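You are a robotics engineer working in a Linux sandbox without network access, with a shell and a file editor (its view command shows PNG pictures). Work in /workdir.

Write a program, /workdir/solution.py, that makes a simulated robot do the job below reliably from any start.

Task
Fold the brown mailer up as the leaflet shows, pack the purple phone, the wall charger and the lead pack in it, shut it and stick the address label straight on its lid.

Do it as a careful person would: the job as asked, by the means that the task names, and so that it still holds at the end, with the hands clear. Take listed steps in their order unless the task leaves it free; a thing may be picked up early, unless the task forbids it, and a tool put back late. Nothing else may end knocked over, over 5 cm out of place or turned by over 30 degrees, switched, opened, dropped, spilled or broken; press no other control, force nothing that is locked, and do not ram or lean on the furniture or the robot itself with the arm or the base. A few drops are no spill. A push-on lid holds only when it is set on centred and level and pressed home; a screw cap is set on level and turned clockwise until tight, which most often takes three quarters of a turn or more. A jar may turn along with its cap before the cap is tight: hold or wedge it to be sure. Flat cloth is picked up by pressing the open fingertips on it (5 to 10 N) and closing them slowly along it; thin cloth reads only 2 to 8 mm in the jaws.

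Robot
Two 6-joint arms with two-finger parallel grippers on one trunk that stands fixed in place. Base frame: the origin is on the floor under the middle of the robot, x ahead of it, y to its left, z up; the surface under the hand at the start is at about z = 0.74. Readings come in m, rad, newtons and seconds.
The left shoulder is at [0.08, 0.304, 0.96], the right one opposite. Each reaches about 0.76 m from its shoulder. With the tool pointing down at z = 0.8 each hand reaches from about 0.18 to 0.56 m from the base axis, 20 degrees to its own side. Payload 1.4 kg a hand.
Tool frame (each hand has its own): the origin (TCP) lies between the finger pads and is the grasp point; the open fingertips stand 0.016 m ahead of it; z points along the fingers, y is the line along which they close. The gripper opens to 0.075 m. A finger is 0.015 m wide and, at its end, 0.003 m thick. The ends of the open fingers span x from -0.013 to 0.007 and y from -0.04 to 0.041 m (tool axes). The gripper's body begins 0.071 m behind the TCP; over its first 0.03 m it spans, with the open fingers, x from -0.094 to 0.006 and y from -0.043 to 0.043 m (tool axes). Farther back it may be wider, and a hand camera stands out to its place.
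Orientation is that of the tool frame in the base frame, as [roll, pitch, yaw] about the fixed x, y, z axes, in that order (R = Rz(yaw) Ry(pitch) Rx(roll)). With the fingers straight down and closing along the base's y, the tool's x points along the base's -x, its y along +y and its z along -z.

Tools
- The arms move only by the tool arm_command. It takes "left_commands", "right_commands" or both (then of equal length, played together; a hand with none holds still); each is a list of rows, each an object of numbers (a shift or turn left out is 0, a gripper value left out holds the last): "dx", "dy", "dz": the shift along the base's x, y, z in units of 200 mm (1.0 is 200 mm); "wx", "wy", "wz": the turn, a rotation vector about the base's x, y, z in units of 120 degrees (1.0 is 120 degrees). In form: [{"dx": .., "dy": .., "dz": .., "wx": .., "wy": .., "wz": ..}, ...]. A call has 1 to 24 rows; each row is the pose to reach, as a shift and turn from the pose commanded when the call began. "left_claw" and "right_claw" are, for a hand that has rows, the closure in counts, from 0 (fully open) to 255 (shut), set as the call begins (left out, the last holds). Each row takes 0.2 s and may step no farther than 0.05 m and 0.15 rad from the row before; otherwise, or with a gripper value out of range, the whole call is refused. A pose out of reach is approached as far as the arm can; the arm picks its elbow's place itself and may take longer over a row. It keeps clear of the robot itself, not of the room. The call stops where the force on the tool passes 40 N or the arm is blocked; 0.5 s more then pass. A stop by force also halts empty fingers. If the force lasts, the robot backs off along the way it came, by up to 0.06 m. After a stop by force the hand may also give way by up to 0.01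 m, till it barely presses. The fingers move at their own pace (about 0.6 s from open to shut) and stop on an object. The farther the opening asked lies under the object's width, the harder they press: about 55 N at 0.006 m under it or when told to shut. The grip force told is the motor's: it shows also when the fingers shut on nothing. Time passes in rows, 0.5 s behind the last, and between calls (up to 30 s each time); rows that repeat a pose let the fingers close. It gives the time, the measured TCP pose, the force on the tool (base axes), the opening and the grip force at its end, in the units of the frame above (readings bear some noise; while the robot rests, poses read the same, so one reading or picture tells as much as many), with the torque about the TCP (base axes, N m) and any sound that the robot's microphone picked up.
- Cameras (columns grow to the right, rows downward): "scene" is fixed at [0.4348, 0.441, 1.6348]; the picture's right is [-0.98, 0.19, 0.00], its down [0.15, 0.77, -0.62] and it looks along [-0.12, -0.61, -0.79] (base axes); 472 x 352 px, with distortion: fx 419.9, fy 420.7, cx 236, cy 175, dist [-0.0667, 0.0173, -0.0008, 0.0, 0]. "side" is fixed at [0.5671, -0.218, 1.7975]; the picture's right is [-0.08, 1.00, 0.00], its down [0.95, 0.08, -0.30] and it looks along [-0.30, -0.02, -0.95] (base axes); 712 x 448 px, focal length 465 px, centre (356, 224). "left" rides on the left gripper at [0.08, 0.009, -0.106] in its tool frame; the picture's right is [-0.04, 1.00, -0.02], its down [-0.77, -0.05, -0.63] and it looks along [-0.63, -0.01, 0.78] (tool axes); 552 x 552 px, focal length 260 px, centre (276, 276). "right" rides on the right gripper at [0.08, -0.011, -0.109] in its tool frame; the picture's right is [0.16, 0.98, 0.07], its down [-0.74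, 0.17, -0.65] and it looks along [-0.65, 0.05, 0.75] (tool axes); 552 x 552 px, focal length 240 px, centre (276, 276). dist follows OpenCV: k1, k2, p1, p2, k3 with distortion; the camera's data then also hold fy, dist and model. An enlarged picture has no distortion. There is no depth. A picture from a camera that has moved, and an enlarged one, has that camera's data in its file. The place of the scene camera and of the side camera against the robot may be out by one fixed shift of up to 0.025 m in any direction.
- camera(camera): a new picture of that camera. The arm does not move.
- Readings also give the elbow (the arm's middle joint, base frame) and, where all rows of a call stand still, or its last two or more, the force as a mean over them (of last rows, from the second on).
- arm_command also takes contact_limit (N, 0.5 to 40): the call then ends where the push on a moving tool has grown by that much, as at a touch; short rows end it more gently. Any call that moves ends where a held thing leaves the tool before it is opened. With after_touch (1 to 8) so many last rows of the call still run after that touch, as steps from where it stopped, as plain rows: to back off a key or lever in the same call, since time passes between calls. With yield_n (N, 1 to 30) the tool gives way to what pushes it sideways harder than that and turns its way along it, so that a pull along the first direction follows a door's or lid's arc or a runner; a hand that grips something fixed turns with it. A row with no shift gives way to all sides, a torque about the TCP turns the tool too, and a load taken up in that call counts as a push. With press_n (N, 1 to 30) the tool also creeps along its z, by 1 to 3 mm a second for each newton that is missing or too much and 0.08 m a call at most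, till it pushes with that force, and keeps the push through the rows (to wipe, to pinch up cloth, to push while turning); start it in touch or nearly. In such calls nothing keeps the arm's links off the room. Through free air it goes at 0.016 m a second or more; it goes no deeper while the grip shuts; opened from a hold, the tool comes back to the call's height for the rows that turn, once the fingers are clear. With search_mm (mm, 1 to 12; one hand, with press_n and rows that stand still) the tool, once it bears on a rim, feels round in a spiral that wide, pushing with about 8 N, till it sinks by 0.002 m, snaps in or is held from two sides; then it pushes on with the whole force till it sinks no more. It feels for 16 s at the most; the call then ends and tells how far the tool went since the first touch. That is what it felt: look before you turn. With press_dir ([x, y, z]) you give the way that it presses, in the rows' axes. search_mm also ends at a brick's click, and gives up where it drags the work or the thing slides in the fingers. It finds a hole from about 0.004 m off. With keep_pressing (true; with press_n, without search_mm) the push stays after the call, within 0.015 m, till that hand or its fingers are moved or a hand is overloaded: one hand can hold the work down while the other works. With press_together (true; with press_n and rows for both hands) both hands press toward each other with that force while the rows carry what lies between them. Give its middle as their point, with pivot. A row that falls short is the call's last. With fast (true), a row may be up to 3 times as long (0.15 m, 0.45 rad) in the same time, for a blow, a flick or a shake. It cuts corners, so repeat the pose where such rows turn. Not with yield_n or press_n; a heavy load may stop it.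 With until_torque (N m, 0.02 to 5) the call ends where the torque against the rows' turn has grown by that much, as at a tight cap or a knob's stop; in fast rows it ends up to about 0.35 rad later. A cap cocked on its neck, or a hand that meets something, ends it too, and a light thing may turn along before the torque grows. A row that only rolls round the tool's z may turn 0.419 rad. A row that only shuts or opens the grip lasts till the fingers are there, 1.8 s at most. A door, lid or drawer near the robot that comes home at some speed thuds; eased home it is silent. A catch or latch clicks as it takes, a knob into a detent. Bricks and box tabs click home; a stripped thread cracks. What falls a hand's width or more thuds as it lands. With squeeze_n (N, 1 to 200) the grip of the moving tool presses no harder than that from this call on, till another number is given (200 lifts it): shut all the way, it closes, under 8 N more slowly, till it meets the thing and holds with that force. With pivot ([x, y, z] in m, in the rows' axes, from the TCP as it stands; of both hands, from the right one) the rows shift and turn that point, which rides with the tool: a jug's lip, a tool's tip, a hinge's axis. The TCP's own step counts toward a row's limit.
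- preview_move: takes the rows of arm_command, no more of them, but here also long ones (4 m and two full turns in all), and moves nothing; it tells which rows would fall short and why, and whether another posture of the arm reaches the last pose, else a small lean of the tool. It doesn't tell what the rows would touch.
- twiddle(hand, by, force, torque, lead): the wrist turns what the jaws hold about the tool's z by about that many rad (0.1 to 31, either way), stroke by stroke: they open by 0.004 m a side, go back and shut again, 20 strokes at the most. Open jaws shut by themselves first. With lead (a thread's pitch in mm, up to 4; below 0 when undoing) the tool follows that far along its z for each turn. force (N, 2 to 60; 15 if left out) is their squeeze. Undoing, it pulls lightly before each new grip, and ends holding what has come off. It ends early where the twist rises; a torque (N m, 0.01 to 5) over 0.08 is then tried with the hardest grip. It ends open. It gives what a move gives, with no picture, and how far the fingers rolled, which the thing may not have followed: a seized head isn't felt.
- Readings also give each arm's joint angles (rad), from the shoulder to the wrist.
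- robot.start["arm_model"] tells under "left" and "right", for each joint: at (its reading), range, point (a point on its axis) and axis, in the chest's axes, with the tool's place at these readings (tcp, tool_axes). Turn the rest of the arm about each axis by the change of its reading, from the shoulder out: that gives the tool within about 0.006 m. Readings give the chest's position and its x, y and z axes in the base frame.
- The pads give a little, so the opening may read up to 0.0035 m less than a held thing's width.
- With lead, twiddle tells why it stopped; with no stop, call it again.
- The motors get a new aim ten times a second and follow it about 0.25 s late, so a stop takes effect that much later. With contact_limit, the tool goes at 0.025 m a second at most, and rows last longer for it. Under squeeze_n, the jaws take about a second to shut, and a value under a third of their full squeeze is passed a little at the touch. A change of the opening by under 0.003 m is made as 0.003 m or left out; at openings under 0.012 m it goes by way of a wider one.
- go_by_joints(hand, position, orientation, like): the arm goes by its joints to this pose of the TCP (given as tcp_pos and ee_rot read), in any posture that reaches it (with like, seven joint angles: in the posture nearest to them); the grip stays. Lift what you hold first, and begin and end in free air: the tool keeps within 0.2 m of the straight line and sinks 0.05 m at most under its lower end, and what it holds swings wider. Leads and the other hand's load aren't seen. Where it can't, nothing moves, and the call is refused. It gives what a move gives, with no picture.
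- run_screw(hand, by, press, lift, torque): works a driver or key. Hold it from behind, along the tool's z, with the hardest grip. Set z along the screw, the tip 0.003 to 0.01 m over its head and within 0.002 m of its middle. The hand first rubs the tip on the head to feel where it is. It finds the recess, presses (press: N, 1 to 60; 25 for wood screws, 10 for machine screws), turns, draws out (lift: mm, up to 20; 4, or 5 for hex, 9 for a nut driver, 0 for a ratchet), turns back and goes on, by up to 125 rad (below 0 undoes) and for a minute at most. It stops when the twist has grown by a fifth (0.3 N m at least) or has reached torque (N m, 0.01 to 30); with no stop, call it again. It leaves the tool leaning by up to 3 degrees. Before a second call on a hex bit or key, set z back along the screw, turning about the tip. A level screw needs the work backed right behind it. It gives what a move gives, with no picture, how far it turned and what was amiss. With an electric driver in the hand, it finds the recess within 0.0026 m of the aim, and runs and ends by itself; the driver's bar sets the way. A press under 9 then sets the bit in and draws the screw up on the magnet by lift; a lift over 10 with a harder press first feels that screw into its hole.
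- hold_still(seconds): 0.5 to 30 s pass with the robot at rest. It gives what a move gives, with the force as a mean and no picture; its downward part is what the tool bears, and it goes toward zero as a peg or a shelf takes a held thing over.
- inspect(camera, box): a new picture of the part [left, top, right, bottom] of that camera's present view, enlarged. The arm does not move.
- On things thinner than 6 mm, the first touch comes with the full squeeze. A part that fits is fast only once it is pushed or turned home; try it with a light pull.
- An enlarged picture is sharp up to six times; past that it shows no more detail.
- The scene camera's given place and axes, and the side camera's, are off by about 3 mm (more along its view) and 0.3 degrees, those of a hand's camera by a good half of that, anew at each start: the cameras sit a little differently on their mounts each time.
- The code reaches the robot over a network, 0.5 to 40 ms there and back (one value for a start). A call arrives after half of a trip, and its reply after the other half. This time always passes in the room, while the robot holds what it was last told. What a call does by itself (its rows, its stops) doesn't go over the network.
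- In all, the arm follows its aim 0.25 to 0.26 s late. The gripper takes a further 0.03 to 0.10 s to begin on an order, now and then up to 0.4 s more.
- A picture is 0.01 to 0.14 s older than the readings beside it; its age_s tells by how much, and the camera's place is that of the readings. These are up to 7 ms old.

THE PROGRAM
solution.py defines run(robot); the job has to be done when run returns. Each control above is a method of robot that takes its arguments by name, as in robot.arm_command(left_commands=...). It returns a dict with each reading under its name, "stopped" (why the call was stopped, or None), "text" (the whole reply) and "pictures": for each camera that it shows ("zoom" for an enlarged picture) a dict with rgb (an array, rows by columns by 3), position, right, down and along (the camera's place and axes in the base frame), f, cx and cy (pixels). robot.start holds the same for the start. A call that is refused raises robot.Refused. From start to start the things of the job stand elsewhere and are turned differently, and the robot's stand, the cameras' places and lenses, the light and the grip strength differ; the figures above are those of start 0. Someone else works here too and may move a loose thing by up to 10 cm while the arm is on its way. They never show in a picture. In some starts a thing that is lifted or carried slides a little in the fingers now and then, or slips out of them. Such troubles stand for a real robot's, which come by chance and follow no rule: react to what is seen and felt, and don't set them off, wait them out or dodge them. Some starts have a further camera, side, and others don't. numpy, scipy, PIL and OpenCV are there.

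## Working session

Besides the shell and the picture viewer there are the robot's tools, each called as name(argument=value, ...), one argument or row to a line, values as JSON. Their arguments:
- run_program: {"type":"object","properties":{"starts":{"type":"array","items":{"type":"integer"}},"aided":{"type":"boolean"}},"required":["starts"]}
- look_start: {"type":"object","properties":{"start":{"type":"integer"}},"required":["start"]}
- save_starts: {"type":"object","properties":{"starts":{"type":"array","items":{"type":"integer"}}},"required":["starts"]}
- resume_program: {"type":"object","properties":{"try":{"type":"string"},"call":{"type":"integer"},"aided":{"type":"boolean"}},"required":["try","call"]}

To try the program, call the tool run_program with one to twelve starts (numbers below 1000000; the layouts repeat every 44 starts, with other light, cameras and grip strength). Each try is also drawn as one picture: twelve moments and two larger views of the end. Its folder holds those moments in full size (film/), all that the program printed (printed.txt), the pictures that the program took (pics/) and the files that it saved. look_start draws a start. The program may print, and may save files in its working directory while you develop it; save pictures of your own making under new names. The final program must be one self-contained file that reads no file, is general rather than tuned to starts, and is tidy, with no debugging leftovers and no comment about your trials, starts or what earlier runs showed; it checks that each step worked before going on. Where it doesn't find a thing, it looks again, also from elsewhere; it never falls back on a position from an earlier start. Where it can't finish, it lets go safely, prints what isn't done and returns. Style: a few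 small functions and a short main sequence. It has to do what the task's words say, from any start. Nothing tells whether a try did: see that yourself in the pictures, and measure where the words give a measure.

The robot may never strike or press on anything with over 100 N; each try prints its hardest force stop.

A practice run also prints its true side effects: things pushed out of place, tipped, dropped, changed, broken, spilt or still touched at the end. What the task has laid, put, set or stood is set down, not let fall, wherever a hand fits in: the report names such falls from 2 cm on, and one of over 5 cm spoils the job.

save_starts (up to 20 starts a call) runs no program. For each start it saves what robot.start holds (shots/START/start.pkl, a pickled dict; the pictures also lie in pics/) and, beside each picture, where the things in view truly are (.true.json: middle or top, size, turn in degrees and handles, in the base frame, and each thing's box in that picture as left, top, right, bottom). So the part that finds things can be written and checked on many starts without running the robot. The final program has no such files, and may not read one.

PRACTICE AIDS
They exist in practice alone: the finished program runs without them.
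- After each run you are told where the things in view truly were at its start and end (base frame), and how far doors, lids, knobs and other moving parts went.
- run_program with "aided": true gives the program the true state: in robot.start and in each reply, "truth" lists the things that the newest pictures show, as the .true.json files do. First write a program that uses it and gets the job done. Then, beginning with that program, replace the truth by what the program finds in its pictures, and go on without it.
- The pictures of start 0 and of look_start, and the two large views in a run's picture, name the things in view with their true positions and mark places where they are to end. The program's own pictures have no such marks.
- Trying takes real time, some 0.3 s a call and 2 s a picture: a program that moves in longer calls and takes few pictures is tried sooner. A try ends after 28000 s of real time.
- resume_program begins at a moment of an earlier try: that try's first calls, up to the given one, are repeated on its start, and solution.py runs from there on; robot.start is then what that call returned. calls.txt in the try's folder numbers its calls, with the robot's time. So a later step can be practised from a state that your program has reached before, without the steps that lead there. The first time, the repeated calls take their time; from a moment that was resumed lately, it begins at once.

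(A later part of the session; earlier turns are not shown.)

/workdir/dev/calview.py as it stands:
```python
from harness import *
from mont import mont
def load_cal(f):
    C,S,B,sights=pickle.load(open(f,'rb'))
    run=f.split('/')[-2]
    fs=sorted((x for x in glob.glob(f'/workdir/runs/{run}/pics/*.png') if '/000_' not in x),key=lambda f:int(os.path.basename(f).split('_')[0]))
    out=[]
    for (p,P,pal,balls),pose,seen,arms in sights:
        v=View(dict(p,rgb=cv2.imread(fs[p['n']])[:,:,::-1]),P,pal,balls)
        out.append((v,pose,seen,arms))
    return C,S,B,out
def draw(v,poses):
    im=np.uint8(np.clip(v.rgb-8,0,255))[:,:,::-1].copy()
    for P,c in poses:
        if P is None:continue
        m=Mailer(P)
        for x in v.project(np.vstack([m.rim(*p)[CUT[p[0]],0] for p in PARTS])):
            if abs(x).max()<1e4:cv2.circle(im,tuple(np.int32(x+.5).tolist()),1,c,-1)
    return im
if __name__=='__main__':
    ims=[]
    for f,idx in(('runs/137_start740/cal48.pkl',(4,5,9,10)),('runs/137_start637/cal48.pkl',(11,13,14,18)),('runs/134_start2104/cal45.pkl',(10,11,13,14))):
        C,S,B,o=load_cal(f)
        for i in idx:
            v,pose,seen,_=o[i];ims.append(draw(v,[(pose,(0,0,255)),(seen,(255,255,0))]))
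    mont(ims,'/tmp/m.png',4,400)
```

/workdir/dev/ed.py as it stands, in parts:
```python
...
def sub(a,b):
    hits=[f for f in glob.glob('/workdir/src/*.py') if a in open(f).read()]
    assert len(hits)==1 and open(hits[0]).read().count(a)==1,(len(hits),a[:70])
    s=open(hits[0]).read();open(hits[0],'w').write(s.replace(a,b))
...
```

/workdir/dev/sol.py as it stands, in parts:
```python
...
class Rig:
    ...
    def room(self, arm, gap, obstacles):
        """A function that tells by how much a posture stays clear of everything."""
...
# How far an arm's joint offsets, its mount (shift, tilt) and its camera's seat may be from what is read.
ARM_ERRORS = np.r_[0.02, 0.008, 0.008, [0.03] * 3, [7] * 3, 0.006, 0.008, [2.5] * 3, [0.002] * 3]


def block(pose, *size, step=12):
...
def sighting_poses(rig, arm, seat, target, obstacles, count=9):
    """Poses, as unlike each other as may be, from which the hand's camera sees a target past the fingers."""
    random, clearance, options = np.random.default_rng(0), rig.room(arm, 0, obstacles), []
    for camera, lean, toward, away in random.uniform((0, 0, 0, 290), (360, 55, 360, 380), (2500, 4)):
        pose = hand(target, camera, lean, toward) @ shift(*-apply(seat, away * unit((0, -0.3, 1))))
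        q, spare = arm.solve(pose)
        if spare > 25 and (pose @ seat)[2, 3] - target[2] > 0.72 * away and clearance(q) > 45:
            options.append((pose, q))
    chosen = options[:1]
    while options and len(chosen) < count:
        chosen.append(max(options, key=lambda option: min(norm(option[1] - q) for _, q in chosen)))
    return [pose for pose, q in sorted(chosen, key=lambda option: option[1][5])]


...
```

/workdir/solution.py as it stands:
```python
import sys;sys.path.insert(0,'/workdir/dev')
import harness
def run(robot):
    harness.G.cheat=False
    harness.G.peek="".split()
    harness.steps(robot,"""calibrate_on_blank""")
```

```bash
cd /workdir && export OMP_NUM_THREADS=1 OPENBLAS_NUM_THREADS=1; (timeout 560 ./py dev/calall.py '/1(29|3[0-5])_' 0 > /tmp/c0.txt 2>&1 & timeout 560 ./py dev/calall.py '/1(29|3[0-5])_' 1 > /tmp/c1.txt 2>&1; wait); sort /tmp/c0.txt /tmp/c1.txt | sed -E 's/\/cal[0-9]+.pkl//; s/new .*\| ([0-9]+\/[0-9]+ [0-9]+\/[0-9]+ m[0-9.]+ )/new \1/' | cut -c1-100
```

```text
129_start2025 old 9/9 9/9 m0.9 | new 9/9 9/9 m0.9  d 0.0 0.0 21s
129_start2028 old 9/9 9/9 m0.7 | new 9/9 9/9 m0.7  d 0.0 0.0 21s
129_start2035 old 9/9 9/9 m0.8 | new 9/9 9/9 m0.8  d 0.0 0.0 21s
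129_start2040 old 9/9 9/9 m0.8 | new 9/9 9/9 m0.8  d 0.0 0.0 21s
129_start2050 old 9/9 9/9 m1.1 | new 9/9 9/9 m1.1  d 0.0 0.0 22s
129_start637 old 9/9 9/9 m1.3 | new 9/9 9/9 m1.3  d 0.0 0.0 21s
129_start637 old 9/9 5/6 m1.1 | new 9/9 8/9 m1.3  d 0.0 1.7 21s
129_start643 old 9/9 9/9 m0.7 | new 9/9 9/9 m0.8  d 0.0 0.1 20s
129_start646 old 9/9 9/9 m1.0 | new 9/9 9/9 m1.0  d 0.1 0.1 19s
129_start648 old 9/9 9/9 m0.8 | new 9/9 9/9 m0.8  d 0.0 0.0 21s
129_start649 old 9/9 9/9 m0.9 | new 9/9 9/9 m0.9  d 0.0 0.0 23s
131_start660 old 9/9 9/9 m1.1 | new 9/9 9/9 m1.1  d 0.0 0.2 22s
131_start673 old 9/9 9/9 m0.7 | new 9/9 9/9 m0.7  d 0.0 0.0 24s
134_start2090 old 9/9 9/9 m0.8 | new 9/9 9/9 m0.8  d 0.0 0.0 22s
134_start2091 old 9/9 9/9 m1.2 | new 9/9 9/9 m1.2  d 0.0 0.0 20s
134_start2092 old 8/8 9/9 m1.0 | new 9/9 9/9 m1.0  d 0.3 0.0 20s
134_start2093 old 9/9 9/9 m0.9 | new 9/9 9/9 m0.9  d 0.0 0.0 19s
134_start2096 old 6/7 6/6 m0.8 | new 9/9 9/9 m0.9  d 0.9 0.2 21s
134_start2097 old 9/9 9/9 m0.7 | new 9/9 9/9 m0.7  d 0.0 0.0 19s
134_start2099 old 9/9 9/9 m1.2 | new 9/9 9/9 m1.2  d 0.0 0.0 20s
134_start2104 old 9/9 4/7 m1.5 | new 9/9 9/9 m1.0  d 0.0 3.4 19s
134_start2104 old 8/8 7/9 m1.1 | new 9/9 9/9 m1.1  d 0.7 1.3 19s
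134_start2105 old 8/9 9/9 m1.0 | new 9/9 9/9 m1.0  d 0.2 0.0 20s
134_start2109 old 8/8 9/9 m0.7 | new 9/9 9/9 m0.7  d 0.2 0.0 18s
134_start2110 old 9/9 9/9 m0.8 | new 9/9 9/9 m0.8  d 0.0 0.0 18s
```

```bash
cd /workdir && ./py - <<'E'
from ed import *
sub('''    random, clearance, options = np.random.default_rng(0), rig.room(arm, 0, obstacles), []
    for camera, lean, toward, away in random.uniform(''','''    clearance, options = rig.room(arm, 0, obstacles), []
    for camera, lean, toward, away in RANDOM.uniform(''')
sub('''ARM_ERRORS = np.r_[0.02, 0.008, 0.008, [0.03] * 3, [7] * 3, 0.006, 0.008, [2.5] * 3, [0.002] * 3]
''','''ARM_ERRORS = np.r_[0.02, 0.008, 0.008, [0.03] * 3, [7] * 3, 0.006, 0.008, [2.5] * 3, [0.002] * 3]
RANDOM = np.random.default_rng(0)
''')
E
./build; cp dev/sol.py solution.py; awk 'length>120' solution.py; python3 -m pyflakes solution.py 2>&1 | head; wc -l solution.py; cp -r src old/src_138; ./py dev/ends.py 136; cat dev/ends.py
```

```text
python3.13: No module named pyflakes
2335 solution.py
import cv2,numpy as np,glob,sys,json
ims=[]
for d in sorted(glob.glob(f'/workdir/runs/{sys.argv[1]}_*')):
    fs=sorted(glob.glob(d+'/pics/*zoom.png'),key=lambda f:int(f.split('/')[-1].split('_')[0]))
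    fixed=[json.load(open(f))['position'] for f in glob.glob(d+'/pics/000_s*.json')]
    fs=[f for f in fs[-12:] if json.load(open(f[:-3]+'json'))['position'] in fixed][-2:]
    for f in fs:
        im=cv2.imread(f);h,w=im.shape[:2];s=220/max(h,w);im=cv2.resize(im,None,fx=s,fy=s,interpolation=cv2.INTER_AREA)
        c=np.zeros((220,220,3),np.uint8);c[:im.shape[0],:im.shape[1]]=im;cv2.putText(c,d.split('start')[-1],(3,18),0,.6,(0,255,255),2);ims.append(c)
ims+=[0*ims[0]]*(-len(ims)%6)
cv2.imwrite('/tmp/m.png',np.vstack([np.hstack(ims[i:i+6]) for i in range(0,len(ims),6)]))
```

View /tmp/m.png

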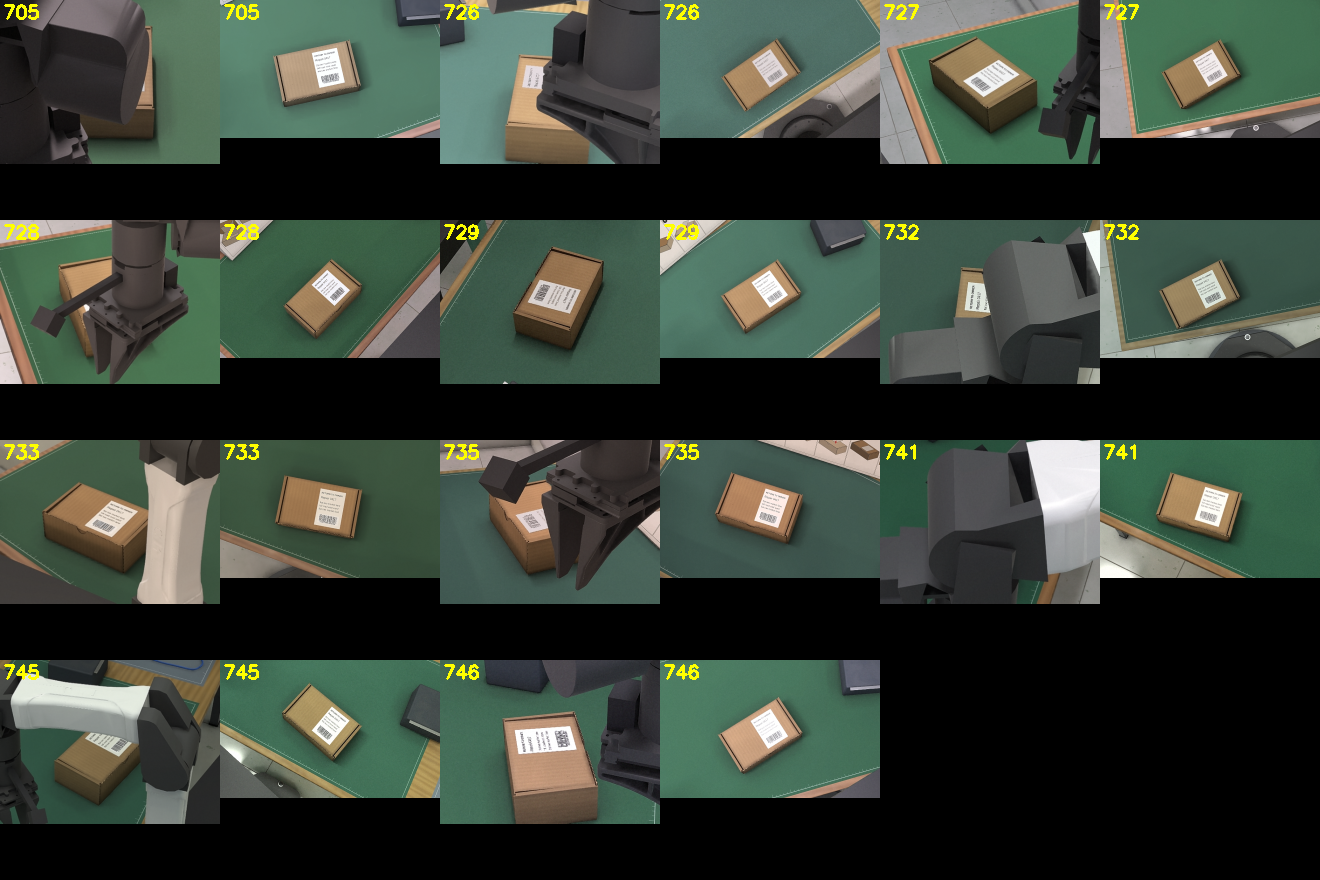

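run_program(
  starts=[784,769,748,750,751,752,753,754,755,756,757,758],
)

```text
start 784: the program ran to its end; ended at 1051 s after 726 calls; force stops 0; side effects: none; picture: runs/138_start784/film.png
truly, at the start (base frame, m): brown mailer middle [0.339, 0.063, 0.75], turned -93.0 degrees; purple phone middle [0.337, 0.286, 0.758], turned 51.0 degrees; brown mailer inside top [0.343, 0.063, 0.751], turned -93.0 degrees; wall charger middle [0.552, 0.179, 0.759], turned -111.0 degrees; lead pack middle [0.536, 0.271, 0.757], turned -167.0 degrees; address label middle [0.505, -0.342, 0.824], turned -60.0 degrees; brown mailer right wall top middle [0.332, -0.092, 0.75], turned to -0.0 degrees (shut 90.0, open 0.0); brown mailer right outer wall middle [0.334, -0.059, 0.75], turned to -0.0 degrees (shut 90.0, open 0.0); brown mailer right inner wall middle [0.331, -0.125, 0.75], turned to -0.0 degrees (shut 90.0, open 0.0); brown mailer left inner wall middle [0.348, 0.251, 0.75], turned to -0.0 degrees (shut 90.0, open 0.0); brown mailer right front ear middle [0.249, -0.046, 0.75], turned to -0.0 degrees (shut 90.0, open 0.0); brown mailer left wall top middle [0.346, 0.218, 0.75], turned to -0.0 degrees (shut 90.0, open 0.0); brown mailer right back ear middle [0.42, -0.054, 0.75], turned to -0.0 degrees (shut 90.0, open 0.0); brown mailer left outer wall middle [0.345, 0.185, 0.75], turned to 0.0 degrees (shut 90.0, open 0.0); brown mailer left back ear middle [0.43, 0.172, 0.75], turned to 0.0 degrees (shut 90.0, open 0.0); brown mailer left front ear middle [0.259, 0.18, 0.75], turned to -0.0 degrees (shut 90.0, open 0.0)
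truly, at the end (base frame, m): brown mailer middle [0.391, -0.006, 0.75], turned -90.0 degrees; purple phone middle [0.374, -0.004, 0.758], turned 1.0 degrees; brown mailer inside top [0.395, -0.006, 0.751], turned -90.0 degrees; wall charger middle [0.374, -0.014, 0.774], turned -91.0 degrees; lead pack middle [0.374, -0.004, 0.79], turned 91.0 degrees; address label middle [0.388, -0.035, 0.811], turned -90.0 degrees; blue lead middle [0.348, -0.508, 0.751]; blue phone plug middle [0.455, -0.478, 0.753], turned -89.0 degrees; blue usb plug middle [0.456, -0.534, 0.753], turned -89.0 degrees; black lead middle [0.349, -0.623, 0.751]; label feeder middle [0.54, -0.322, 0.786], turned -60.0 degrees; black banana plug middle [0.459, -0.592, 0.754], turned -89.0 degrees; brown mailer right wall top middle [0.39, -0.094, 0.812], turned to 87.3 degrees (shut 90.0, open 0.0); brown mailer left wall top middle [0.391, 0.083, 0.812], turned to 87.0 degrees (shut 90.0, open 0.0); brown mailer right front ear middle [0.358, -0.094, 0.779], turned to 89.5 degrees (shut 90.0, open 0.0); black banana plug middle [0.461, -0.648, 0.754], turned -89.0 degrees
truly, parts that move: brown mailer right wall top turns from 90 (shut) to 0 (open) degrees: -0 at the start, -0 to 103.9 on the way, 87.3 at the end; brown mailer right outer wall turns from 90 (shut) to 0 (open) degrees: -0 at the start, -1.2 to 90.4 on the way, 89.6 at the end; brown mailer right inner wall turns from 90 (shut) to 0 (open) degrees: -0 at the start, -0 to 101.5 on the way, 92.7 at the end; brown mailer left inner wall turns from 90 (shut) to 0 (open) degrees: -0 at the start, -0 to 107.7 on the way, 92.7 at the end; brown mailer right front ear turns from 90 (shut) to 0 (open) degrees: -0 at the start, -28.4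 to 154 on the way, 89.5 at the end; brown mailer left wall top turns from 90 (shut) to 0 (open) degrees: -0 at the start, -0 to 103.7 on the way, 87 at the end; brown mailer right back ear turns from 90 (shut) to 0 (open) degrees: -0 at the start, -5.2 to 149.7 on the way, 89.5 at the end; brown mailer left outer wall turns from 90 (shut) to 0 (open) degrees: 0 at the start, -0.8 to 90.4 on the way, 89.6 at the end
Done.

start 769: the program ran to its end; ended at 1236 s after 817 calls; force stops 0; side effects: none; picture: runs/138_start769/film.png
truly, at the start (base frame, m): brown mailer middle [0.3, 0.0, 0.734], turned -57.0 degrees; purple phone middle [0.22, 0.259, 0.74], turned -78.0 degrees; brown mailer inside top [0.303, 0.003, 0.735], turned -57.0 degrees; wall charger middle [0.346, 0.237, 0.741], turned -103.0 degrees; lead pack middle [0.432, 0.189, 0.743], turned -127.0 degrees; address label middle [0.418, -0.315, 0.808], turned -73.0 degrees; brown mailer left lid wing middle [0.389, 0.184, 0.734], turned to 0.0 degrees (shut 90.0, open 0.0); brown mailer right outer wall middle [0.366, -0.102, 0.734], turned to -0.0 degrees (shut 90.0, open 0.0); brown mailer left back ear middle [0.31, 0.142, 0.734], turned to 0.0 degrees (shut 90.0, open 0.0); brown mailer right front ear middle [0.29, -0.141, 0.734], turned to -0.0 degrees (shut 90.0, open 0.0); brown mailer right wall top middle [0.384, -0.13, 0.734], turned to -0.0 degrees (shut 90.0, open 0.0); brown mailer right inner wall middle [0.402, -0.157, 0.734], turned to -0.0 degrees (shut 90.0, open 0.0); brown mailer front wall middle [0.227, -0.047, 0.734], turned to 0.0 degrees (shut 90.0, open 0.0); brown mailer right back ear middle [0.433, -0.048, 0.734], turned to 0.0 degrees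 (shut 90.0, open 0.0); brown mailer lid middle [0.445, 0.094, 0.734], turned to -0.0 degrees (shut 90.0, open 0.0); brown mailer back wall middle [0.373, 0.048, 0.734], turned to -0.0 degrees (shut 90.0, open 0.0)
truly, at the end (base frame, m): brown mailer middle [0.419, 0.025, 0.734], turned -88.0 degrees; purple phone middle [0.411, 0.02, 0.742], turned -177.0 degrees; brown mailer inside top [0.423, 0.025, 0.735], turned -88.0 degrees; wall charger middle [0.411, 0.009, 0.758], turned -89.0 degrees; lead pack middle [0.411, 0.026, 0.774], turned -87.0 degrees; address label middle [0.421, -0.004, 0.795], turned -87.0 degrees; label feeder middle [0.457, -0.304, 0.77], turned -73.0 degrees; blue phone plug middle [0.306, -0.518, 0.737], turned -94.0 degrees; blue usb plug middle [0.302, -0.573, 0.737], turned -94.0 degrees; blue lead middle [0.197, -0.537, 0.735]; black banana plug middle [0.3, -0.631, 0.738], turned -94.0 degrees; brown mailer left wall top middle [0.416, 0.113, 0.796], turned to 88.6 degrees (shut 90.0, open 0.0); brown mailer left front ear middle [0.384, 0.112, 0.763], turned to 89.5 degrees (shut 90.0, open 0.0); brown mailer left outer wall middle [0.416, 0.116, 0.765], turned to 89.6 degrees (shut 90.0, open 0.0); black lead middle [0.187, -0.651, 0.735]; black banana plug middle [0.296, -0.687, 0.738], turned -94.0 degrees
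truly, parts that move: brown mailer left lid wing turns from 90 (shut) to 0 (open) degrees: 0 at the start, 0 to 167.3 on the way, 94.2 at the end; brown mailer right outer wall turns from 90 (shut) to 0 (open) degrees: -0 at the start, -0.5 to 90.4 on the way, 89.6 at the end; brown mailer left back ear turns from 90 (shut) to 0 (open) degrees: 0 at the start, -26.3 to 145.6 on the way, 89.5 at the end; brown mailer right front ear turns from 90 (shut) to 0 (open) degrees: -0 at the start, -24.9 to 151.9 on the way, 89.5 at the end; brown mailer right wall top turns from 90 (shut) to 0 (open) degrees: -0 at the start, -0 to 101.6 on the way, 88.3 at the end; brown mailer right inner wall turns from 90 (shut) to 0 (open) degrees: -0 at the start, -0.1 to 107.7 on the way, 91.1 at the end; brown mailer front wall turns from 90 (shut) to 0 (open) degrees: 0 at the start, 0 to 150.7 on the way, 89.2 at the end; brown mailer right back ear turns from 90 (shut) to 0 (open) degrees: 0 at the start, -5 to 151.9 on the way, 89.5 at the end
Done.

start 748: the program ran to its end; ended at 1158 s after 740 calls; force stops 0; side effects: none; picture: runs/138_start748/film.png
truly, at the start (base frame, m): brown mailer middle [0.249, -0.142, 0.747], turned -99.0 degrees; purple phone middle [0.326, 0.041, 0.755], turned -117.0 degrees; brown mailer inside top [0.253, -0.143, 0.748], turned -99.0 degrees; wall charger middle [0.565, -0.019, 0.754], turned 119.0 degrees; lead pack middle [0.619, -0.162, 0.754], turned 68.0 degrees; address label middle [0.164, -0.503, 0.821], turned -114.0 degrees; brown mailer left wall top middle [0.274, 0.011, 0.747], turned to 0.0 degrees (shut 90.0, open 0.0); brown mailer right back ear middle [0.314, -0.268, 0.747], turned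 to 0.0 degrees (shut 90.0, open 0.0); brown mailer left outer wall middle [0.269, -0.022, 0.747], turned to -0.0 degrees (shut 90.0, open 0.0); brown mailer left inner wall middle [0.279, 0.043, 0.747], turned to 0.0 degrees (shut 90.0, open 0.0); brown mailer right outer wall middle [0.229, -0.263, 0.747], turned to -0.0 degrees (shut 90.0, open 0.0); brown mailer right wall top middle [0.223, -0.296, 0.747], turned to -0.0 degrees (shut 90.0, open 0.0); brown mailer left front ear middle [0.183, -0.017, 0.747], turned to -0.0 degrees (shut 90.0, open 0.0); brown mailer left back ear middle [0.351, -0.045, 0.747], turned to 0.0 degrees (shut 90.0, open 0.0); brown mailer right inner wall middle [0.218, -0.328, 0.747], turned to -0.0 degrees (shut 90.0, open 0.0); brown mailer right lid wing middle [0.403, -0.275, 0.747], turned to 0.0 degrees (shut 90.0, open 0.0)
truly, at the end (base frame, m): brown mailer middle [0.38, 0.003, 0.747], turned -89.0 degrees; purple phone middle [0.364, 0.004, 0.755], turned -3.0 degrees; brown mailer inside top [0.384, 0.003, 0.748], turned -89.0 degrees; wall charger middle [0.366, 0.013, 0.771], turned 87.0 degrees; lead pack middle [0.366, 0.006, 0.787], turned -93.0 degrees; address label middle [0.379, -0.026, 0.808], turned -89.0 degrees; label feeder middle [0.201, -0.519, 0.783], turned -114.0 degrees; leaflet middle [0.511, -0.468, 0.879], turned -132.0 degrees; brown mailer right wall top middle [0.381, -0.086, 0.809], turned to 87.2 degrees (shut 90.0, open 0.0); brown mailer left wall top middle [0.378, 0.092, 0.809], turned to 87.1 degrees (shut 90.0, open 0.0); brown mailer right front ear middle [0.35, -0.086, 0.777], turned to 89.5 degrees (shut 90.0, open 0.0); brown mailer left front ear middle [0.346, 0.091, 0.777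], turned to 89.5 degrees (shut 90.0, open 0.0); brown mailer right outer wall middle [0.381, -0.088, 0.778], turned to 89.6 degrees (shut 90.0, open 0.0); brown mailer left outer wall middle [0.378, 0.094, 0.778], turned to 89.6 degrees (shut 90.0, open 0.0); brown mailer right inner wall middle [0.381, -0.083, 0.779], turned to 92.7 degrees (shut 90.0, open 0.0); brown mailer right lid wing middle [0.381, -0.079, 0.783], turned to 91.4 degrees (shut 90.0, open 0.0)
truly, parts that move: brown mailer left wall top turns from 90 (shut) to 0 (open) degrees: 0 at the start, 0 to 103.7 on the way, 87.1 at the end; brown mailer right back ear turns from 90 (shut) to 0 (open) degrees: 0 at the start, -5.6 to 150.4 on the way, 89.5 at the end; brown mailer left outer wall turns from 90 (shut) to 0 (open) degrees: -0 at the start, -0.8 to 90.4 on the way, 89.6 at the end; brown mailer left inner wall turns from 90 (shut) to 0 (open) degrees: 0 at the start, 0 to 104.7 on the way, 92.6 at the end; brown mailer right outer wall turns from 90 (shut) to 0 (open) degrees: -0 at the start, -0 to 90.4 on the way, 89.6 at the end; brown mailer right wall top turns from 90 (shut) to 0 (open) degrees: -0 at the start, -0 to 104 on the way, 87.2 at the end; brown mailer left front ear turns from 90 (shut) to 0 (open) degrees: -0 at the start, -14.5 to 148.2 on the way, 89.5 at the end; brown mailer left back ear turns from 90 (shut) to 0 (open) degrees: 0 at the start, -26.8 to 144.1 on the way, 89.5 at the end
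Done.

start 750: the program ran to its end; ended at 1342 s after 878 calls; force stops 2, the hardest at 40 N; side effects: none; picture: runs/138_start750/film.png
truly, at the start (base frame, m): brown mailer middle [0.379, -0.238, 0.737], turned 95.0 degrees; purple phone middle [0.589, -0.012, 0.743], turned -70.0 degrees; brown mailer inside top [0.375, -0.238, 0.738], turned 95.0 degrees; wall charger middle [0.444, 0.086, 0.744], turned -133.0 degrees; lead pack middle [0.618, 0.102, 0.744], turned 90.0 degrees; address label middle [0.372, -0.549, 0.811], turned -76.0 degrees; brown mailer back wall middle [0.292, -0.245, 0.737], turned to -0.0 degrees (shut 90.0, open 0.0); brown mailer left back ear middle [0.303, -0.358, 0.737], turned to 0.0 degrees (shut 90.0, open 0.0); brown mailer left outer wall middle [0.389, -0.36, 0.737], turned to -0.0 degrees (shut 90.0, open 0.0); brown mailer left wall top middle [0.391, -0.393, 0.737], turned to 0.0 degrees (shut 90.0, open 0.0); brown mailer lid middle [0.207, -0.252, 0.737], turned to -0.0 degrees (shut 90.0, open 0.0); brown mailer left lid wing middle [0.214, -0.357, 0.737], turned to 0.0 degrees (shut 90.0, open 0.0); brown mailer left inner wall middle [0.394, -0.426, 0.737], turned to 0.0 degrees (shut 90.0, open 0.0); brown mailer front wall middle [0.465, -0.231, 0.737], turned to 0.0 degrees (shut 90.0, open 0.0); brown mailer left front ear middle [0.473, -0.344, 0.737], turned to -0.0 degrees (shut 90.0, open 0.0); brown mailer right back ear middle [0.285, -0.132, 0.737], turned to 0.0 degrees (shut 90.0, open 0.0)
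truly, at the end (base frame, m): brown mailer middle [0.39, 0.0, 0.737], turned -86.0 degrees; purple phone middle [0.387, -0.007, 0.745], turned 4.0 degrees; brown mailer inside top [0.394, 0.0, 0.738], turned -86.0 degrees; wall charger middle [0.387, 0.008, 0.761], turned 94.0 degrees; lead pack middle [0.393, -0.004, 0.777], turned -88.0 degrees; address label middle [0.39, -0.028, 0.798], turned -87.0 degrees; label feeder middle [0.411, -0.539, 0.773], turned -76.0 degrees; brown mailer left wall top middle [0.385, 0.088, 0.799], turned to 88.5 degrees (shut 90.0, open 0.0); blue phone plug middle [0.379, -0.654, 0.74], turned -96.0 degrees; blue lead middle [0.269, -0.671, 0.738]; brown mailer right wall top middle [0.396, -0.089, 0.799], turned to 87.2 degrees (shut 90.0, open 0.0); brown mailer left front ear middle [0.353, 0.086, 0.767], turned to 89.5 degrees (shut 90.0, open 0.0); brown mailer left outer wall middle [0.385, 0.09, 0.768], turned to 89.6 degrees (shut 90.0, open 0.0); brown mailer left inner wall middle [0.385, 0.085, 0.769], turned to 90.8 degrees (shut 90.0, open 0.0); brown mailer left lid wing middle [0.385, 0.08, 0.774], turned to 93.6 degrees (shut 90.0, open 0.0); brown mailer right front ear middle [0.364, -0.091, 0.767], turned to 89.5 degrees (shut 90.0, open 0.0)
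truly, parts that move: brown mailer back wall turns from 90 (shut) to 0 (open) degrees: -0 at the start, -1.1 to 147.3 on the way, 91.2 at the end; brown mailer left back ear turns from 90 (shut) to 0 (open) degrees: 0 at the start, -27 to 145.5 on the way, 89.5 at the end; brown mailer left outer wall turns from 90 (shut) to 0 (open) degrees: -0 at the start, -0.2 to 90.4 on the way, 89.6 at the end; brown mailer left wall top turns from 90 (shut) to 0 (open) degrees: 0 at the start, -0.2 to 102.7 on the way, 88.5 at the end; brown mailer lid turns from 90 (shut) to 0 (open) degrees: -0 at the start, -29.4 to 91.4 on the way, 90.9 at the end; brown mailer left lid wing turns from 90 (shut) to 0 (open) degrees: 0 at the start, -34.1 to 166.4 on the way, 93.6 at the end; brown mailer left inner wall turns from 90 (shut) to 0 (open) degrees: 0 at the start, 0 to 108.3 on the way, 90.8 at the end; brown mailer front wall turns from 90 (shut) to 0 (open) degrees: 0 at the start, 0 to 146.3 on the way, 89.2 at the end
Trouble: stopped in row 18 (right hand): the arm was blocked (hand on something outside); the commanded pose is now the measured one
Trouble: the mailer was lost from sight
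Done.

start 751: the program ran to its end; ended at 1142 s after 787 calls; force stops 0; side effects: none; picture: runs/138_start751/film.png
truly, at the start (base frame, m): brown mailer middle [0.36, -0.096, 0.745], turned -113.0 degrees; purple phone middle [0.29, 0.134, 0.751], turned 143.0 degrees; brown mailer inside top [0.364, -0.097, 0.746], turned -113.0 degrees; wall charger middle [0.428, 0.108, 0.754], turned 56.0 degrees; lead pack middle [0.602, 0.098, 0.752], turned 0.0 degrees; address label middle [0.411, -0.442, 0.819], turned -115.0 degrees; brown mailer right outer wall middle [0.313, -0.208, 0.745], turned to -0.0 degrees (shut 90.0, open 0.0); brown mailer right front ear middle [0.238, -0.166, 0.745], turned to -0.0 degrees (shut 90.0, open 0.0); brown mailer right wall top middle [0.3, -0.238, 0.745], turned to 0.0 degrees (shut 90.0, open 0.0); brown mailer right inner wall middle [0.287, -0.269, 0.745], turned to 0.0 degrees (shut 90.0, open 0.0); brown mailer right back ear middle [0.395, -0.233, 0.745], turned to 0.0 degrees (shut 90.0, open 0.0); brown mailer front wall middle [0.281, -0.062, 0.745], turned to 0.0 degrees (shut 90.0, open 0.0); brown mailer back wall middle [0.441, -0.13, 0.745], turned to -0.0 degrees (shut 90.0, open 0.0); brown mailer right lid wing middle [0.479, -0.261, 0.745], turned to 0.0 degrees (shut 90.0, open 0.0); brown mailer left front ear middle [0.326, 0.042, 0.745], turned to -0.0 degrees (shut 90.0, open 0.0); brown mailer lid middle [0.52, -0.163, 0.745], turned to -0.0 degrees (shut 90.0, open 0.0)
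truly, at the end (base frame, m): brown mailer middle [0.393, 0.003, 0.745], turned -85.0 degrees; purple phone middle [0.379, 0.0, 0.753], turned -177.0 degrees; brown mailer inside top [0.397, 0.003, 0.746], turned -85.0 degrees; wall charger middle [0.379, -0.009, 0.769], turned -88.0 degrees; lead pack middle [0.38, 0.0, 0.785], turned 92.0 degrees; address label middle [0.397, -0.025, 0.806], turned -86.0 degrees; label feeder middle [0.448, -0.459, 0.781], turned -115.0 degrees; blue phone plug middle [0.35, -0.644, 0.748], turned -98.0 degrees; blue lead middle [0.239, -0.657, 0.746]; brown mailer right wall top middle [0.401, -0.086, 0.807], turned to 87.3 degrees (shut 90.0, open 0.0); brown mailer left wall top middle [0.386, 0.091, 0.807], turned to 86.6 degrees (shut 90.0, open 0.0); brown mailer right front ear middle [0.369, -0.088, 0.774], turned to 89.5 degrees (shut 90.0, open 0.0); brown mailer left front ear middle [0.354, 0.088, 0.774], turned to 89.5 degrees (shut 90.0, open 0.0); brown mailer right outer wall middle [0.401, -0.088, 0.776], turned to 89.6 degrees (shut 90.0, open 0.0); brown mailer left outer wall middle [0.385, 0.094, 0.776], turned to 89.6 degrees (shut 90.0, open 0.0); brown mailer right inner wall middle [0.401, -0.083, 0.776], turned to 92.6 degrees (shut 90.0, open 0.0)
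truly, parts that move: brown mailer right outer wall turns from 90 (shut) to 0 (open) degrees: -0 at the start, -0 to 90.4 on the way, 89.6 at the end; brown mailer right front ear turns from 90 (shut) to 0 (open) degrees: -0 at the start, -16.7 to 153.2 on the way, 89.5 at the end; brown mailer right wall top turns from 90 (shut) to 0 (open) degrees: 0 at the start, 0 to 103.8 on the way, 87.3 at the end; brown mailer right inner wall turns from 90 (shut) to 0 (open) degrees: 0 at the start, 0 to 105.1 on the way, 92.6 at the end; brown mailer right back ear turns from 90 (shut) to 0 (open) degrees: 0 at the start, -4.8 to 151.4 on the way, 89.5 at the end; brown mailer front wall turns from 90 (shut) to 0 (open) degrees: 0 at the start, 0 to 148.6 on the way, 89.2 at the end; brown mailer back wall turns from 90 (shut) to 0 (open) degrees: -0 at the start, -0.7 to 147.6 on the way, 91.2 at the end; brown mailer right lid wing turns from 90 (shut) to 0 (open) degrees: 0 at the start, -9.2 to 162.4 on the way, 90.7 at the end
Done.

start 752: the program ran to its end; ended at 1117 s after 776 calls; force stops 0; side effects: none; picture: runs/138_start752/film.png
truly, at the start (base frame, m): brown mailer middle [0.408, -0.012, 0.741], turned -110.0 degrees; purple phone middle [0.622, 0.203, 0.748], turned -127.0 degrees; brown mailer inside top [0.412, -0.013, 0.742], turned -110.0 degrees; wall charger middle [0.33, 0.228, 0.748], turned -94.0 degrees; lead pack middle [0.555, 0.292, 0.748], turned -172.0 degrees; address label middle [0.488, -0.35, 0.815], turned -110.0 degrees; blue lead middle [0.286, -0.491, 0.742]; blue phone plug middle [0.396, -0.473, 0.744], turned -95.0 degrees; blue usb plug middle [0.391, -0.528, 0.745], turned -95.0 degrees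; black lead middle [0.274, -0.604, 0.742]; black banana plug middle [0.388, -0.586, 0.746], turned -95.0 degrees; black banana plug middle [0.383, -0.642, 0.746], turned -95.0 degrees; label feeder middle [0.526, -0.364, 0.778], turned -110.0 degrees; brown mailer right inner wall middle [0.344, -0.189, 0.741], turned to 0.0 degrees (shut 90.0, open 0.0); red banana plug middle [0.378, -0.701, 0.746], turned -95.0 degrees; brown mailer right wall top middle [0.355, -0.158, 0.741], turned to 0.0 degrees (shut 90.0, open 0.0)
truly, at the end (base frame, m): brown mailer middle [0.395, -0.004, 0.741], turned -90.0 degrees; purple phone middle [0.375, 0.001, 0.75], turned 178.0 degrees; brown mailer inside top [0.399, -0.004, 0.742], turned -90.0 degrees; wall charger middle [0.376, -0.012, 0.765], turned -93.0 degrees; lead pack middle [0.375, 0.002, 0.781], turned 87.0 degrees; address label middle [0.394, -0.032, 0.802], turned -91.0 degrees; blue lead middle [0.286, -0.491, 0.742]; blue phone plug middle [0.396, -0.473, 0.744], turned -95.0 degrees; blue usb plug middle [0.391, -0.528, 0.745], turned -95.0 degrees; label feeder middle [0.526, -0.364, 0.778], turned -110.0 degrees; black banana plug middle [0.388, -0.586, 0.746], turned -95.0 degrees; black lead middle [0.274, -0.604, 0.742]; black banana plug middle [0.383, -0.642, 0.746], turned -95.0 degrees; brown mailer right wall top middle [0.394, -0.093, 0.803], turned to 87.6 degrees (shut 90.0, open 0.0); brown mailer left wall top middle [0.396, 0.085, 0.803], turned to 88.2 degrees (shut 90.0, open 0.0); brown mailer right front ear middle [0.363, -0.092, 0.771], turned to 89.5 degrees (shut 90.0, open 0.0)
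truly, parts that move: brown mailer right inner wall turns from 90 (shut) to 0 (open) degrees: 0 at the start, 0 to 95.9 on the way, 92.3 at the end; brown mailer right wall top turns from 90 (shut) to 0 (open) degrees: 0 at the start, 0 to 104.1 on the way, 87.6 at the end; brown mailer left front ear turns from 90 (shut) to 0 (open) degrees: -0 at the start, -13.6 to 152.4 on the way, 89.5 at the end; brown mailer right outer wall turns from 90 (shut) to 0 (open) degrees: -0 at the start, -0 to 90.4 on the way, 89.6 at the end; brown mailer right front ear turns from 90 (shut) to 0 (open) degrees: -0 at the start, -13.6 to 150.4 on the way, 89.5 at the end; brown mailer right back ear turns from 90 (shut) to 0 (open) degrees: 0 at the start, -4 to 151.8 on the way, 89.5 at the end; brown mailer left inner wall turns from 90 (shut) to 0 (open) degrees: 0 at the start, -0.1 to 112.1 on the way, 91.1 at the end; brown mailer left wall top turns from 90 (shut) to 0 (open) degrees: 0 at the start, 0 to 103.5 on the way, 88.2 at the end
Trouble: the left side wall did not click in
Done.

start 753: the program ran to its end; ended at 1009 s after 689 calls; force stops 0; side effects: none; picture: runs/138_start753/film.png
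truly, at the start (base frame, m): brown mailer middle [0.248, -0.024, 0.745], turned -93.0 degrees; purple phone middle [0.413, 0.185, 0.752], turned 92.0 degrees; brown mailer inside top [0.252, -0.025, 0.746], turned -93.0 degrees; wall charger middle [0.442, 0.327, 0.752], turned -63.0 degrees; lead pack middle [0.31, 0.298, 0.752], turned 178.0 degrees; address label middle [0.502, -0.301, 0.82], turned -116.0 degrees; brown mailer back wall middle [0.335, -0.029, 0.745], turned to -0.0 degrees (shut 90.0, open 0.0); brown mailer right outer wall middle [0.243, -0.146, 0.745], turned to -0.0 degrees (shut 90.0, open 0.0); brown mailer left inner wall middle [0.258, 0.164, 0.745], turned to 0.0 degrees (shut 90.0, open 0.0); brown mailer front wall middle [0.162, -0.02, 0.745], turned to 0.0 degrees (shut 90.0, open 0.0); brown mailer right back ear middle [0.328, -0.141, 0.745], turned to 0.0 degrees (shut 90.0, open 0.0); brown mailer left wall top middle [0.256, 0.131, 0.745], turned to 0.0 degrees (shut 90.0, open 0.0); brown mailer right wall top middle [0.241, -0.179, 0.745], turned to 0.0 degrees (shut 90.0, open 0.0); brown mailer right front ear middle [0.158, -0.133, 0.745], turned to -0.0 degrees (shut 90.0, open 0.0); brown mailer left outer wall middle [0.254, 0.098, 0.745], turned to -0.0 degrees (shut 90.0, open 0.0); brown mailer left back ear middle [0.339, 0.085, 0.745], turned to 0.0 degrees (shut 90.0, open 0.0)
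truly, at the end (base frame, m): brown mailer middle [0.391, -0.015, 0.745], turned -92.0 degrees; purple phone middle [0.374, -0.013, 0.754], turned 0.0 degrees; brown mailer inside top [0.395, -0.015, 0.746], turned -92.0 degrees; wall charger middle [0.374, -0.02, 0.769], turned -91.0 degrees; lead pack middle [0.375, -0.013, 0.785], turned 89.0 degrees; address label middle [0.39, -0.044, 0.807], turned -91.0 degrees; blue lead middle [0.336, -0.501, 0.747]; blue phone plug middle [0.439, -0.458, 0.749], turned -82.0 degrees; blue usb plug middle [0.447, -0.513, 0.749], turned -82.0 degrees; black lead middle [0.351, -0.614, 0.747]; black banana plug middle [0.457, -0.57, 0.75], turned -82.0 degrees; label feeder middle [0.539, -0.319, 0.782], turned -116.0 degrees; brown mailer right wall top middle [0.388, -0.103, 0.808], turned to 87.7 degrees (shut 90.0, open 0.0); black banana plug middle [0.465, -0.626, 0.75], turned -82.0 degrees; brown mailer left wall top middle [0.395, 0.074, 0.808], turned to 87.1 degrees (shut 90.0, open 0.0); brown mailer right front ear middle [0.357, -0.102, 0.775], turned to 89.5 degrees (shut 90.0, open 0.0)
truly, parts that move: brown mailer back wall turns from 90 (shut) to 0 (open) degrees: -0 at the start, -1.6 to 147 on the way, 91.2 at the end; brown mailer right outer wall turns from 90 (shut) to 0 (open) degrees: -0 at the start, -0 to 90.4 on the way, 89.6 at the end; brown mailer left inner wall turns from 90 (shut) to 0 (open) degrees: 0 at the start, -0.2 to 104.4 on the way, 92.5 at the end; brown mailer front wall turns from 90 (shut) to 0 (open) degrees: 0 at the start, 0 to 152.3 on the way, 89.2 at the end; brown mailer right back ear turns from 90 (shut) to 0 (open) degrees: 0 at the start, -3.5 to 149.8 on the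 way, 89.5 at the end; brown mailer left wall top turns from 90 (shut) to 0 (open) degrees: 0 at the start, -0.2 to 103.7 on the way, 87.1 at the end; brown mailer right wall top turns from 90 (shut) to 0 (open) degrees: 0 at the start, 0 to 104.2 on the way, 87.7 at the end; brown mailer right front ear turns from 90 (shut) to 0 (open) degrees: -0 at the start, -25.9 to 151.8 on the way, 89.5 at the end
Done.

start 754: the program ran to its end; ended at 1031 s after 737 calls; force stops 0; side effects: none; picture: runs/138_start754/film.png
truly, at the start (base frame, m): brown mailer middle [0.387, 0.046, 0.749], turned -108.0 degrees; purple phone middle [0.292, 0.263, 0.755], turned -26.0 degrees; brown mailer inside top [0.391, 0.045, 0.75], turned -108.0 degrees; wall charger middle [0.483, 0.192, 0.758], turned -176.0 degrees; lead pack middle [0.615, 0.087, 0.758], turned -138.0 degrees; address label middle [0.483, -0.389, 0.823], turned -126.0 degrees; brown mailer right wall top middle [0.34, -0.102, 0.749], turned to -0.0 degrees (shut 90.0, open 0.0); brown mailer right inner wall middle [0.33, -0.133, 0.749], turned to -0.0 degrees (shut 90.0, open 0.0); brown mailer right outer wall middle [0.35, -0.07, 0.749], turned to -0.0 degrees (shut 90.0, open 0.0); brown mailer right front ear middle [0.271, -0.036, 0.749], turned to -0.0 degrees (shut 90.0, open 0.0); brown mailer right back ear middle [0.434, -0.088, 0.749], turned to 0.0 degrees (shut 90.0, open 0.0); brown mailer left front ear middle [0.339, 0.18, 0.749], turned to -0.0 degrees (shut 90.0, open 0.0); brown mailer front wall middle [0.304, 0.072, 0.749], turned to -0.0 degrees (shut 90.0, open 0.0); brown mailer left outer wall middle [0.424, 0.162, 0.749], turned to -0.0 degrees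 (shut 90.0, open 0.0); brown mailer left wall top middle [0.434, 0.194, 0.749], turned to 0.0 degrees (shut 90.0, open 0.0); brown mailer left inner wall middle [0.443, 0.225, 0.749], turned to 0.0 degrees (shut 90.0, open 0.0)
truly, at the end (base frame, m): brown mailer middle [0.393, -0.001, 0.749], turned -91.0 degrees; purple phone middle [0.38, -0.005, 0.757], turned -1.0 degrees; brown mailer inside top [0.397, -0.001, 0.75], turned -91.0 degrees; wall charger middle [0.381, -0.012, 0.773], turned -92.0 degrees; lead pack middle [0.382, 0.001, 0.789], turned 88.0 degrees; address label middle [0.393, -0.03, 0.81], turned -92.0 degrees; blue lead middle [0.315, -0.557, 0.75]; label feeder middle [0.515, -0.413, 0.785], turned -126.0 degrees; blue phone plug middle [0.424, -0.533, 0.752], turned -92.0 degrees; blue usb plug middle [0.422, -0.589, 0.752], turned -92.0 degrees; black lead middle [0.309, -0.671, 0.75]; black banana plug middle [0.422, -0.648, 0.753], turned -92.0 degrees; brown mailer left wall top middle [0.395, 0.087, 0.811], turned to 88.8 degrees (shut 90.0, open 0.0); brown mailer right wall top middle [0.39, -0.09, 0.811], turned to 87.1 degrees (shut 90.0, open 0.0); brown mailer left front ear middle [0.363, 0.088, 0.778], turned to 89.5 degrees (shut 90.0, open 0.0); brown mailer right front ear middle [0.359, -0.089, 0.778], turned to 89.5 degrees (shut 90.0, open 0.0)
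truly, parts that move: brown mailer right wall top turns from 90 (shut) to 0 (open) degrees: -0 at the start, -0 to 103.1 on the way, 87.1 at the end; brown mailer right inner wall turns from 90 (shut) to 0 (open) degrees: -0 at the start, -0 to 106.4 on the way, 92.8 at the end; brown mailer right outer wall turns from 90 (shut) to 0 (open) degrees: -0 at the start, -0 to 90.4 on the way, 89.6 at the end; brown mailer right front ear turns from 90 (shut) to 0 (open) degrees: -0 at the start, -15.6 to 153.2 on the way, 89.5 at the end; brown mailer right back ear turns from 90 (shut) to 0 (open) degrees: 0 at the start, -5.8 to 150.5 on the way, 89.5 at the end; brown mailer left front ear turns from 90 (shut) to 0 (open) degrees: -0 at the start, -15.6 to 152.9 on the way, 89.5 at the end; brown mailer front wall turns from 90 (shut) to 0 (open) degrees: -0 at the start, -0 to 148.4 on the way, 89.2 at the end; brown mailer left outer wall turns from 90 (shut) to 0 (open) degrees: -0 at the start, -0.1 to 90.5 on the way, 89.6 at the end
Done.

start 755: the program ran to its end; ended at 1185 s after 803 calls; force stops 1, the hardest at 40 N; side effects: none; picture: runs/138_start755/film.png
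truly, at the start (base frame, m): brown mailer middle [0.385, -0.092, 0.74], turned -91.0 degrees; purple phone middle [0.362, 0.224, 0.747], turned 97.0 degrees; brown mailer inside top [0.389, -0.092, 0.741], turned -91.0 degrees; wall charger middle [0.707, 0.032, 0.747], turned -99.0 degrees; lead pack middle [0.519, 0.148, 0.747], turned 118.0 degrees; address label middle [0.582, -0.344, 0.814], turned -99.0 degrees; brown mailer right front ear middle [0.298, -0.203, 0.74], turned to -0.0 degrees (shut 90.0, open 0.0); brown mailer front wall middle [0.298, -0.09, 0.74], turned to 0.0 degrees (shut 90.0, open 0.0); brown mailer right outer wall middle [0.383, -0.213, 0.74], turned to -0.0 degrees (shut 90.0, open 0.0); brown mailer right wall top middle [0.383, -0.247, 0.74], turned to 0.0 degrees (shut 90.0, open 0.0); brown mailer right inner wall middle [0.382, -0.28, 0.74], turned to 0.0 degrees (shut 90.0, open 0.0); brown mailer left front ear middle [0.301, 0.023, 0.74], turned to -0.0 degrees (shut 90.0, open 0.0); brown mailer right back ear middle [0.469, -0.206, 0.74], turned to 0.0 degrees (shut 90.0, open 0.0); brown mailer back wall middle [0.472, -0.093, 0.74], turned to -0.0 degrees (shut 90.0, open 0.0); brown mailer left outer wall middle [0.387, 0.03, 0.74], turned to -0.0 degrees (shut 90.0, open 0.0); brown mailer left wall top middle [0.387, 0.064, 0.74], turned to 0.0 degrees (shut 90.0, open 0.0)
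truly, at the end (base frame, m): brown mailer middle [0.393, 0.001, 0.74], turned -91.0 degrees; purple phone middle [0.381, 0.001, 0.749], turned -2.0 degrees; brown mailer inside top [0.397, 0.001, 0.741], turned -91.0 degrees; wall charger middle [0.385, 0.008, 0.764], turned 88.0 degrees; lead pack middle [0.383, 0.011, 0.78], turned 87.0 degrees; address label middle [0.394, -0.027, 0.802], turned -91.0 degrees; blue lead middle [0.35, -0.61, 0.742]; blue phone plug middle [0.458, -0.586, 0.744], turned -92.0 degrees; brown mailer left wall top middle [0.394, 0.09, 0.803], turned to 87.1 degrees (shut 90.0, open 0.0); brown mailer right wall top middle [0.392, -0.087, 0.803], turned to 87.6 degrees (shut 90.0, open 0.0); blue usb plug middle [0.457, -0.642, 0.744], turned -92.0 degrees; brown mailer left front ear middle [0.363, 0.091, 0.77], turned to 89.5 degrees (shut 90.0, open 0.0); brown mailer right front ear middle [0.36, -0.087, 0.77], turned to 89.5 degrees (shut 90.0, open 0.0); brown mailer left outer wall middle [0.394, 0.093, 0.772], turned to 89.6 degrees (shut 90.0, open 0.0); brown mailer right outer wall middle [0.392, -0.09, 0.772], turned to 89.6 degrees (shut 90.0, open 0.0); brown mailer left inner wall middle [0.394, 0.088, 0.772], turned to 92.5 degrees (shut 90.0, open 0.0)
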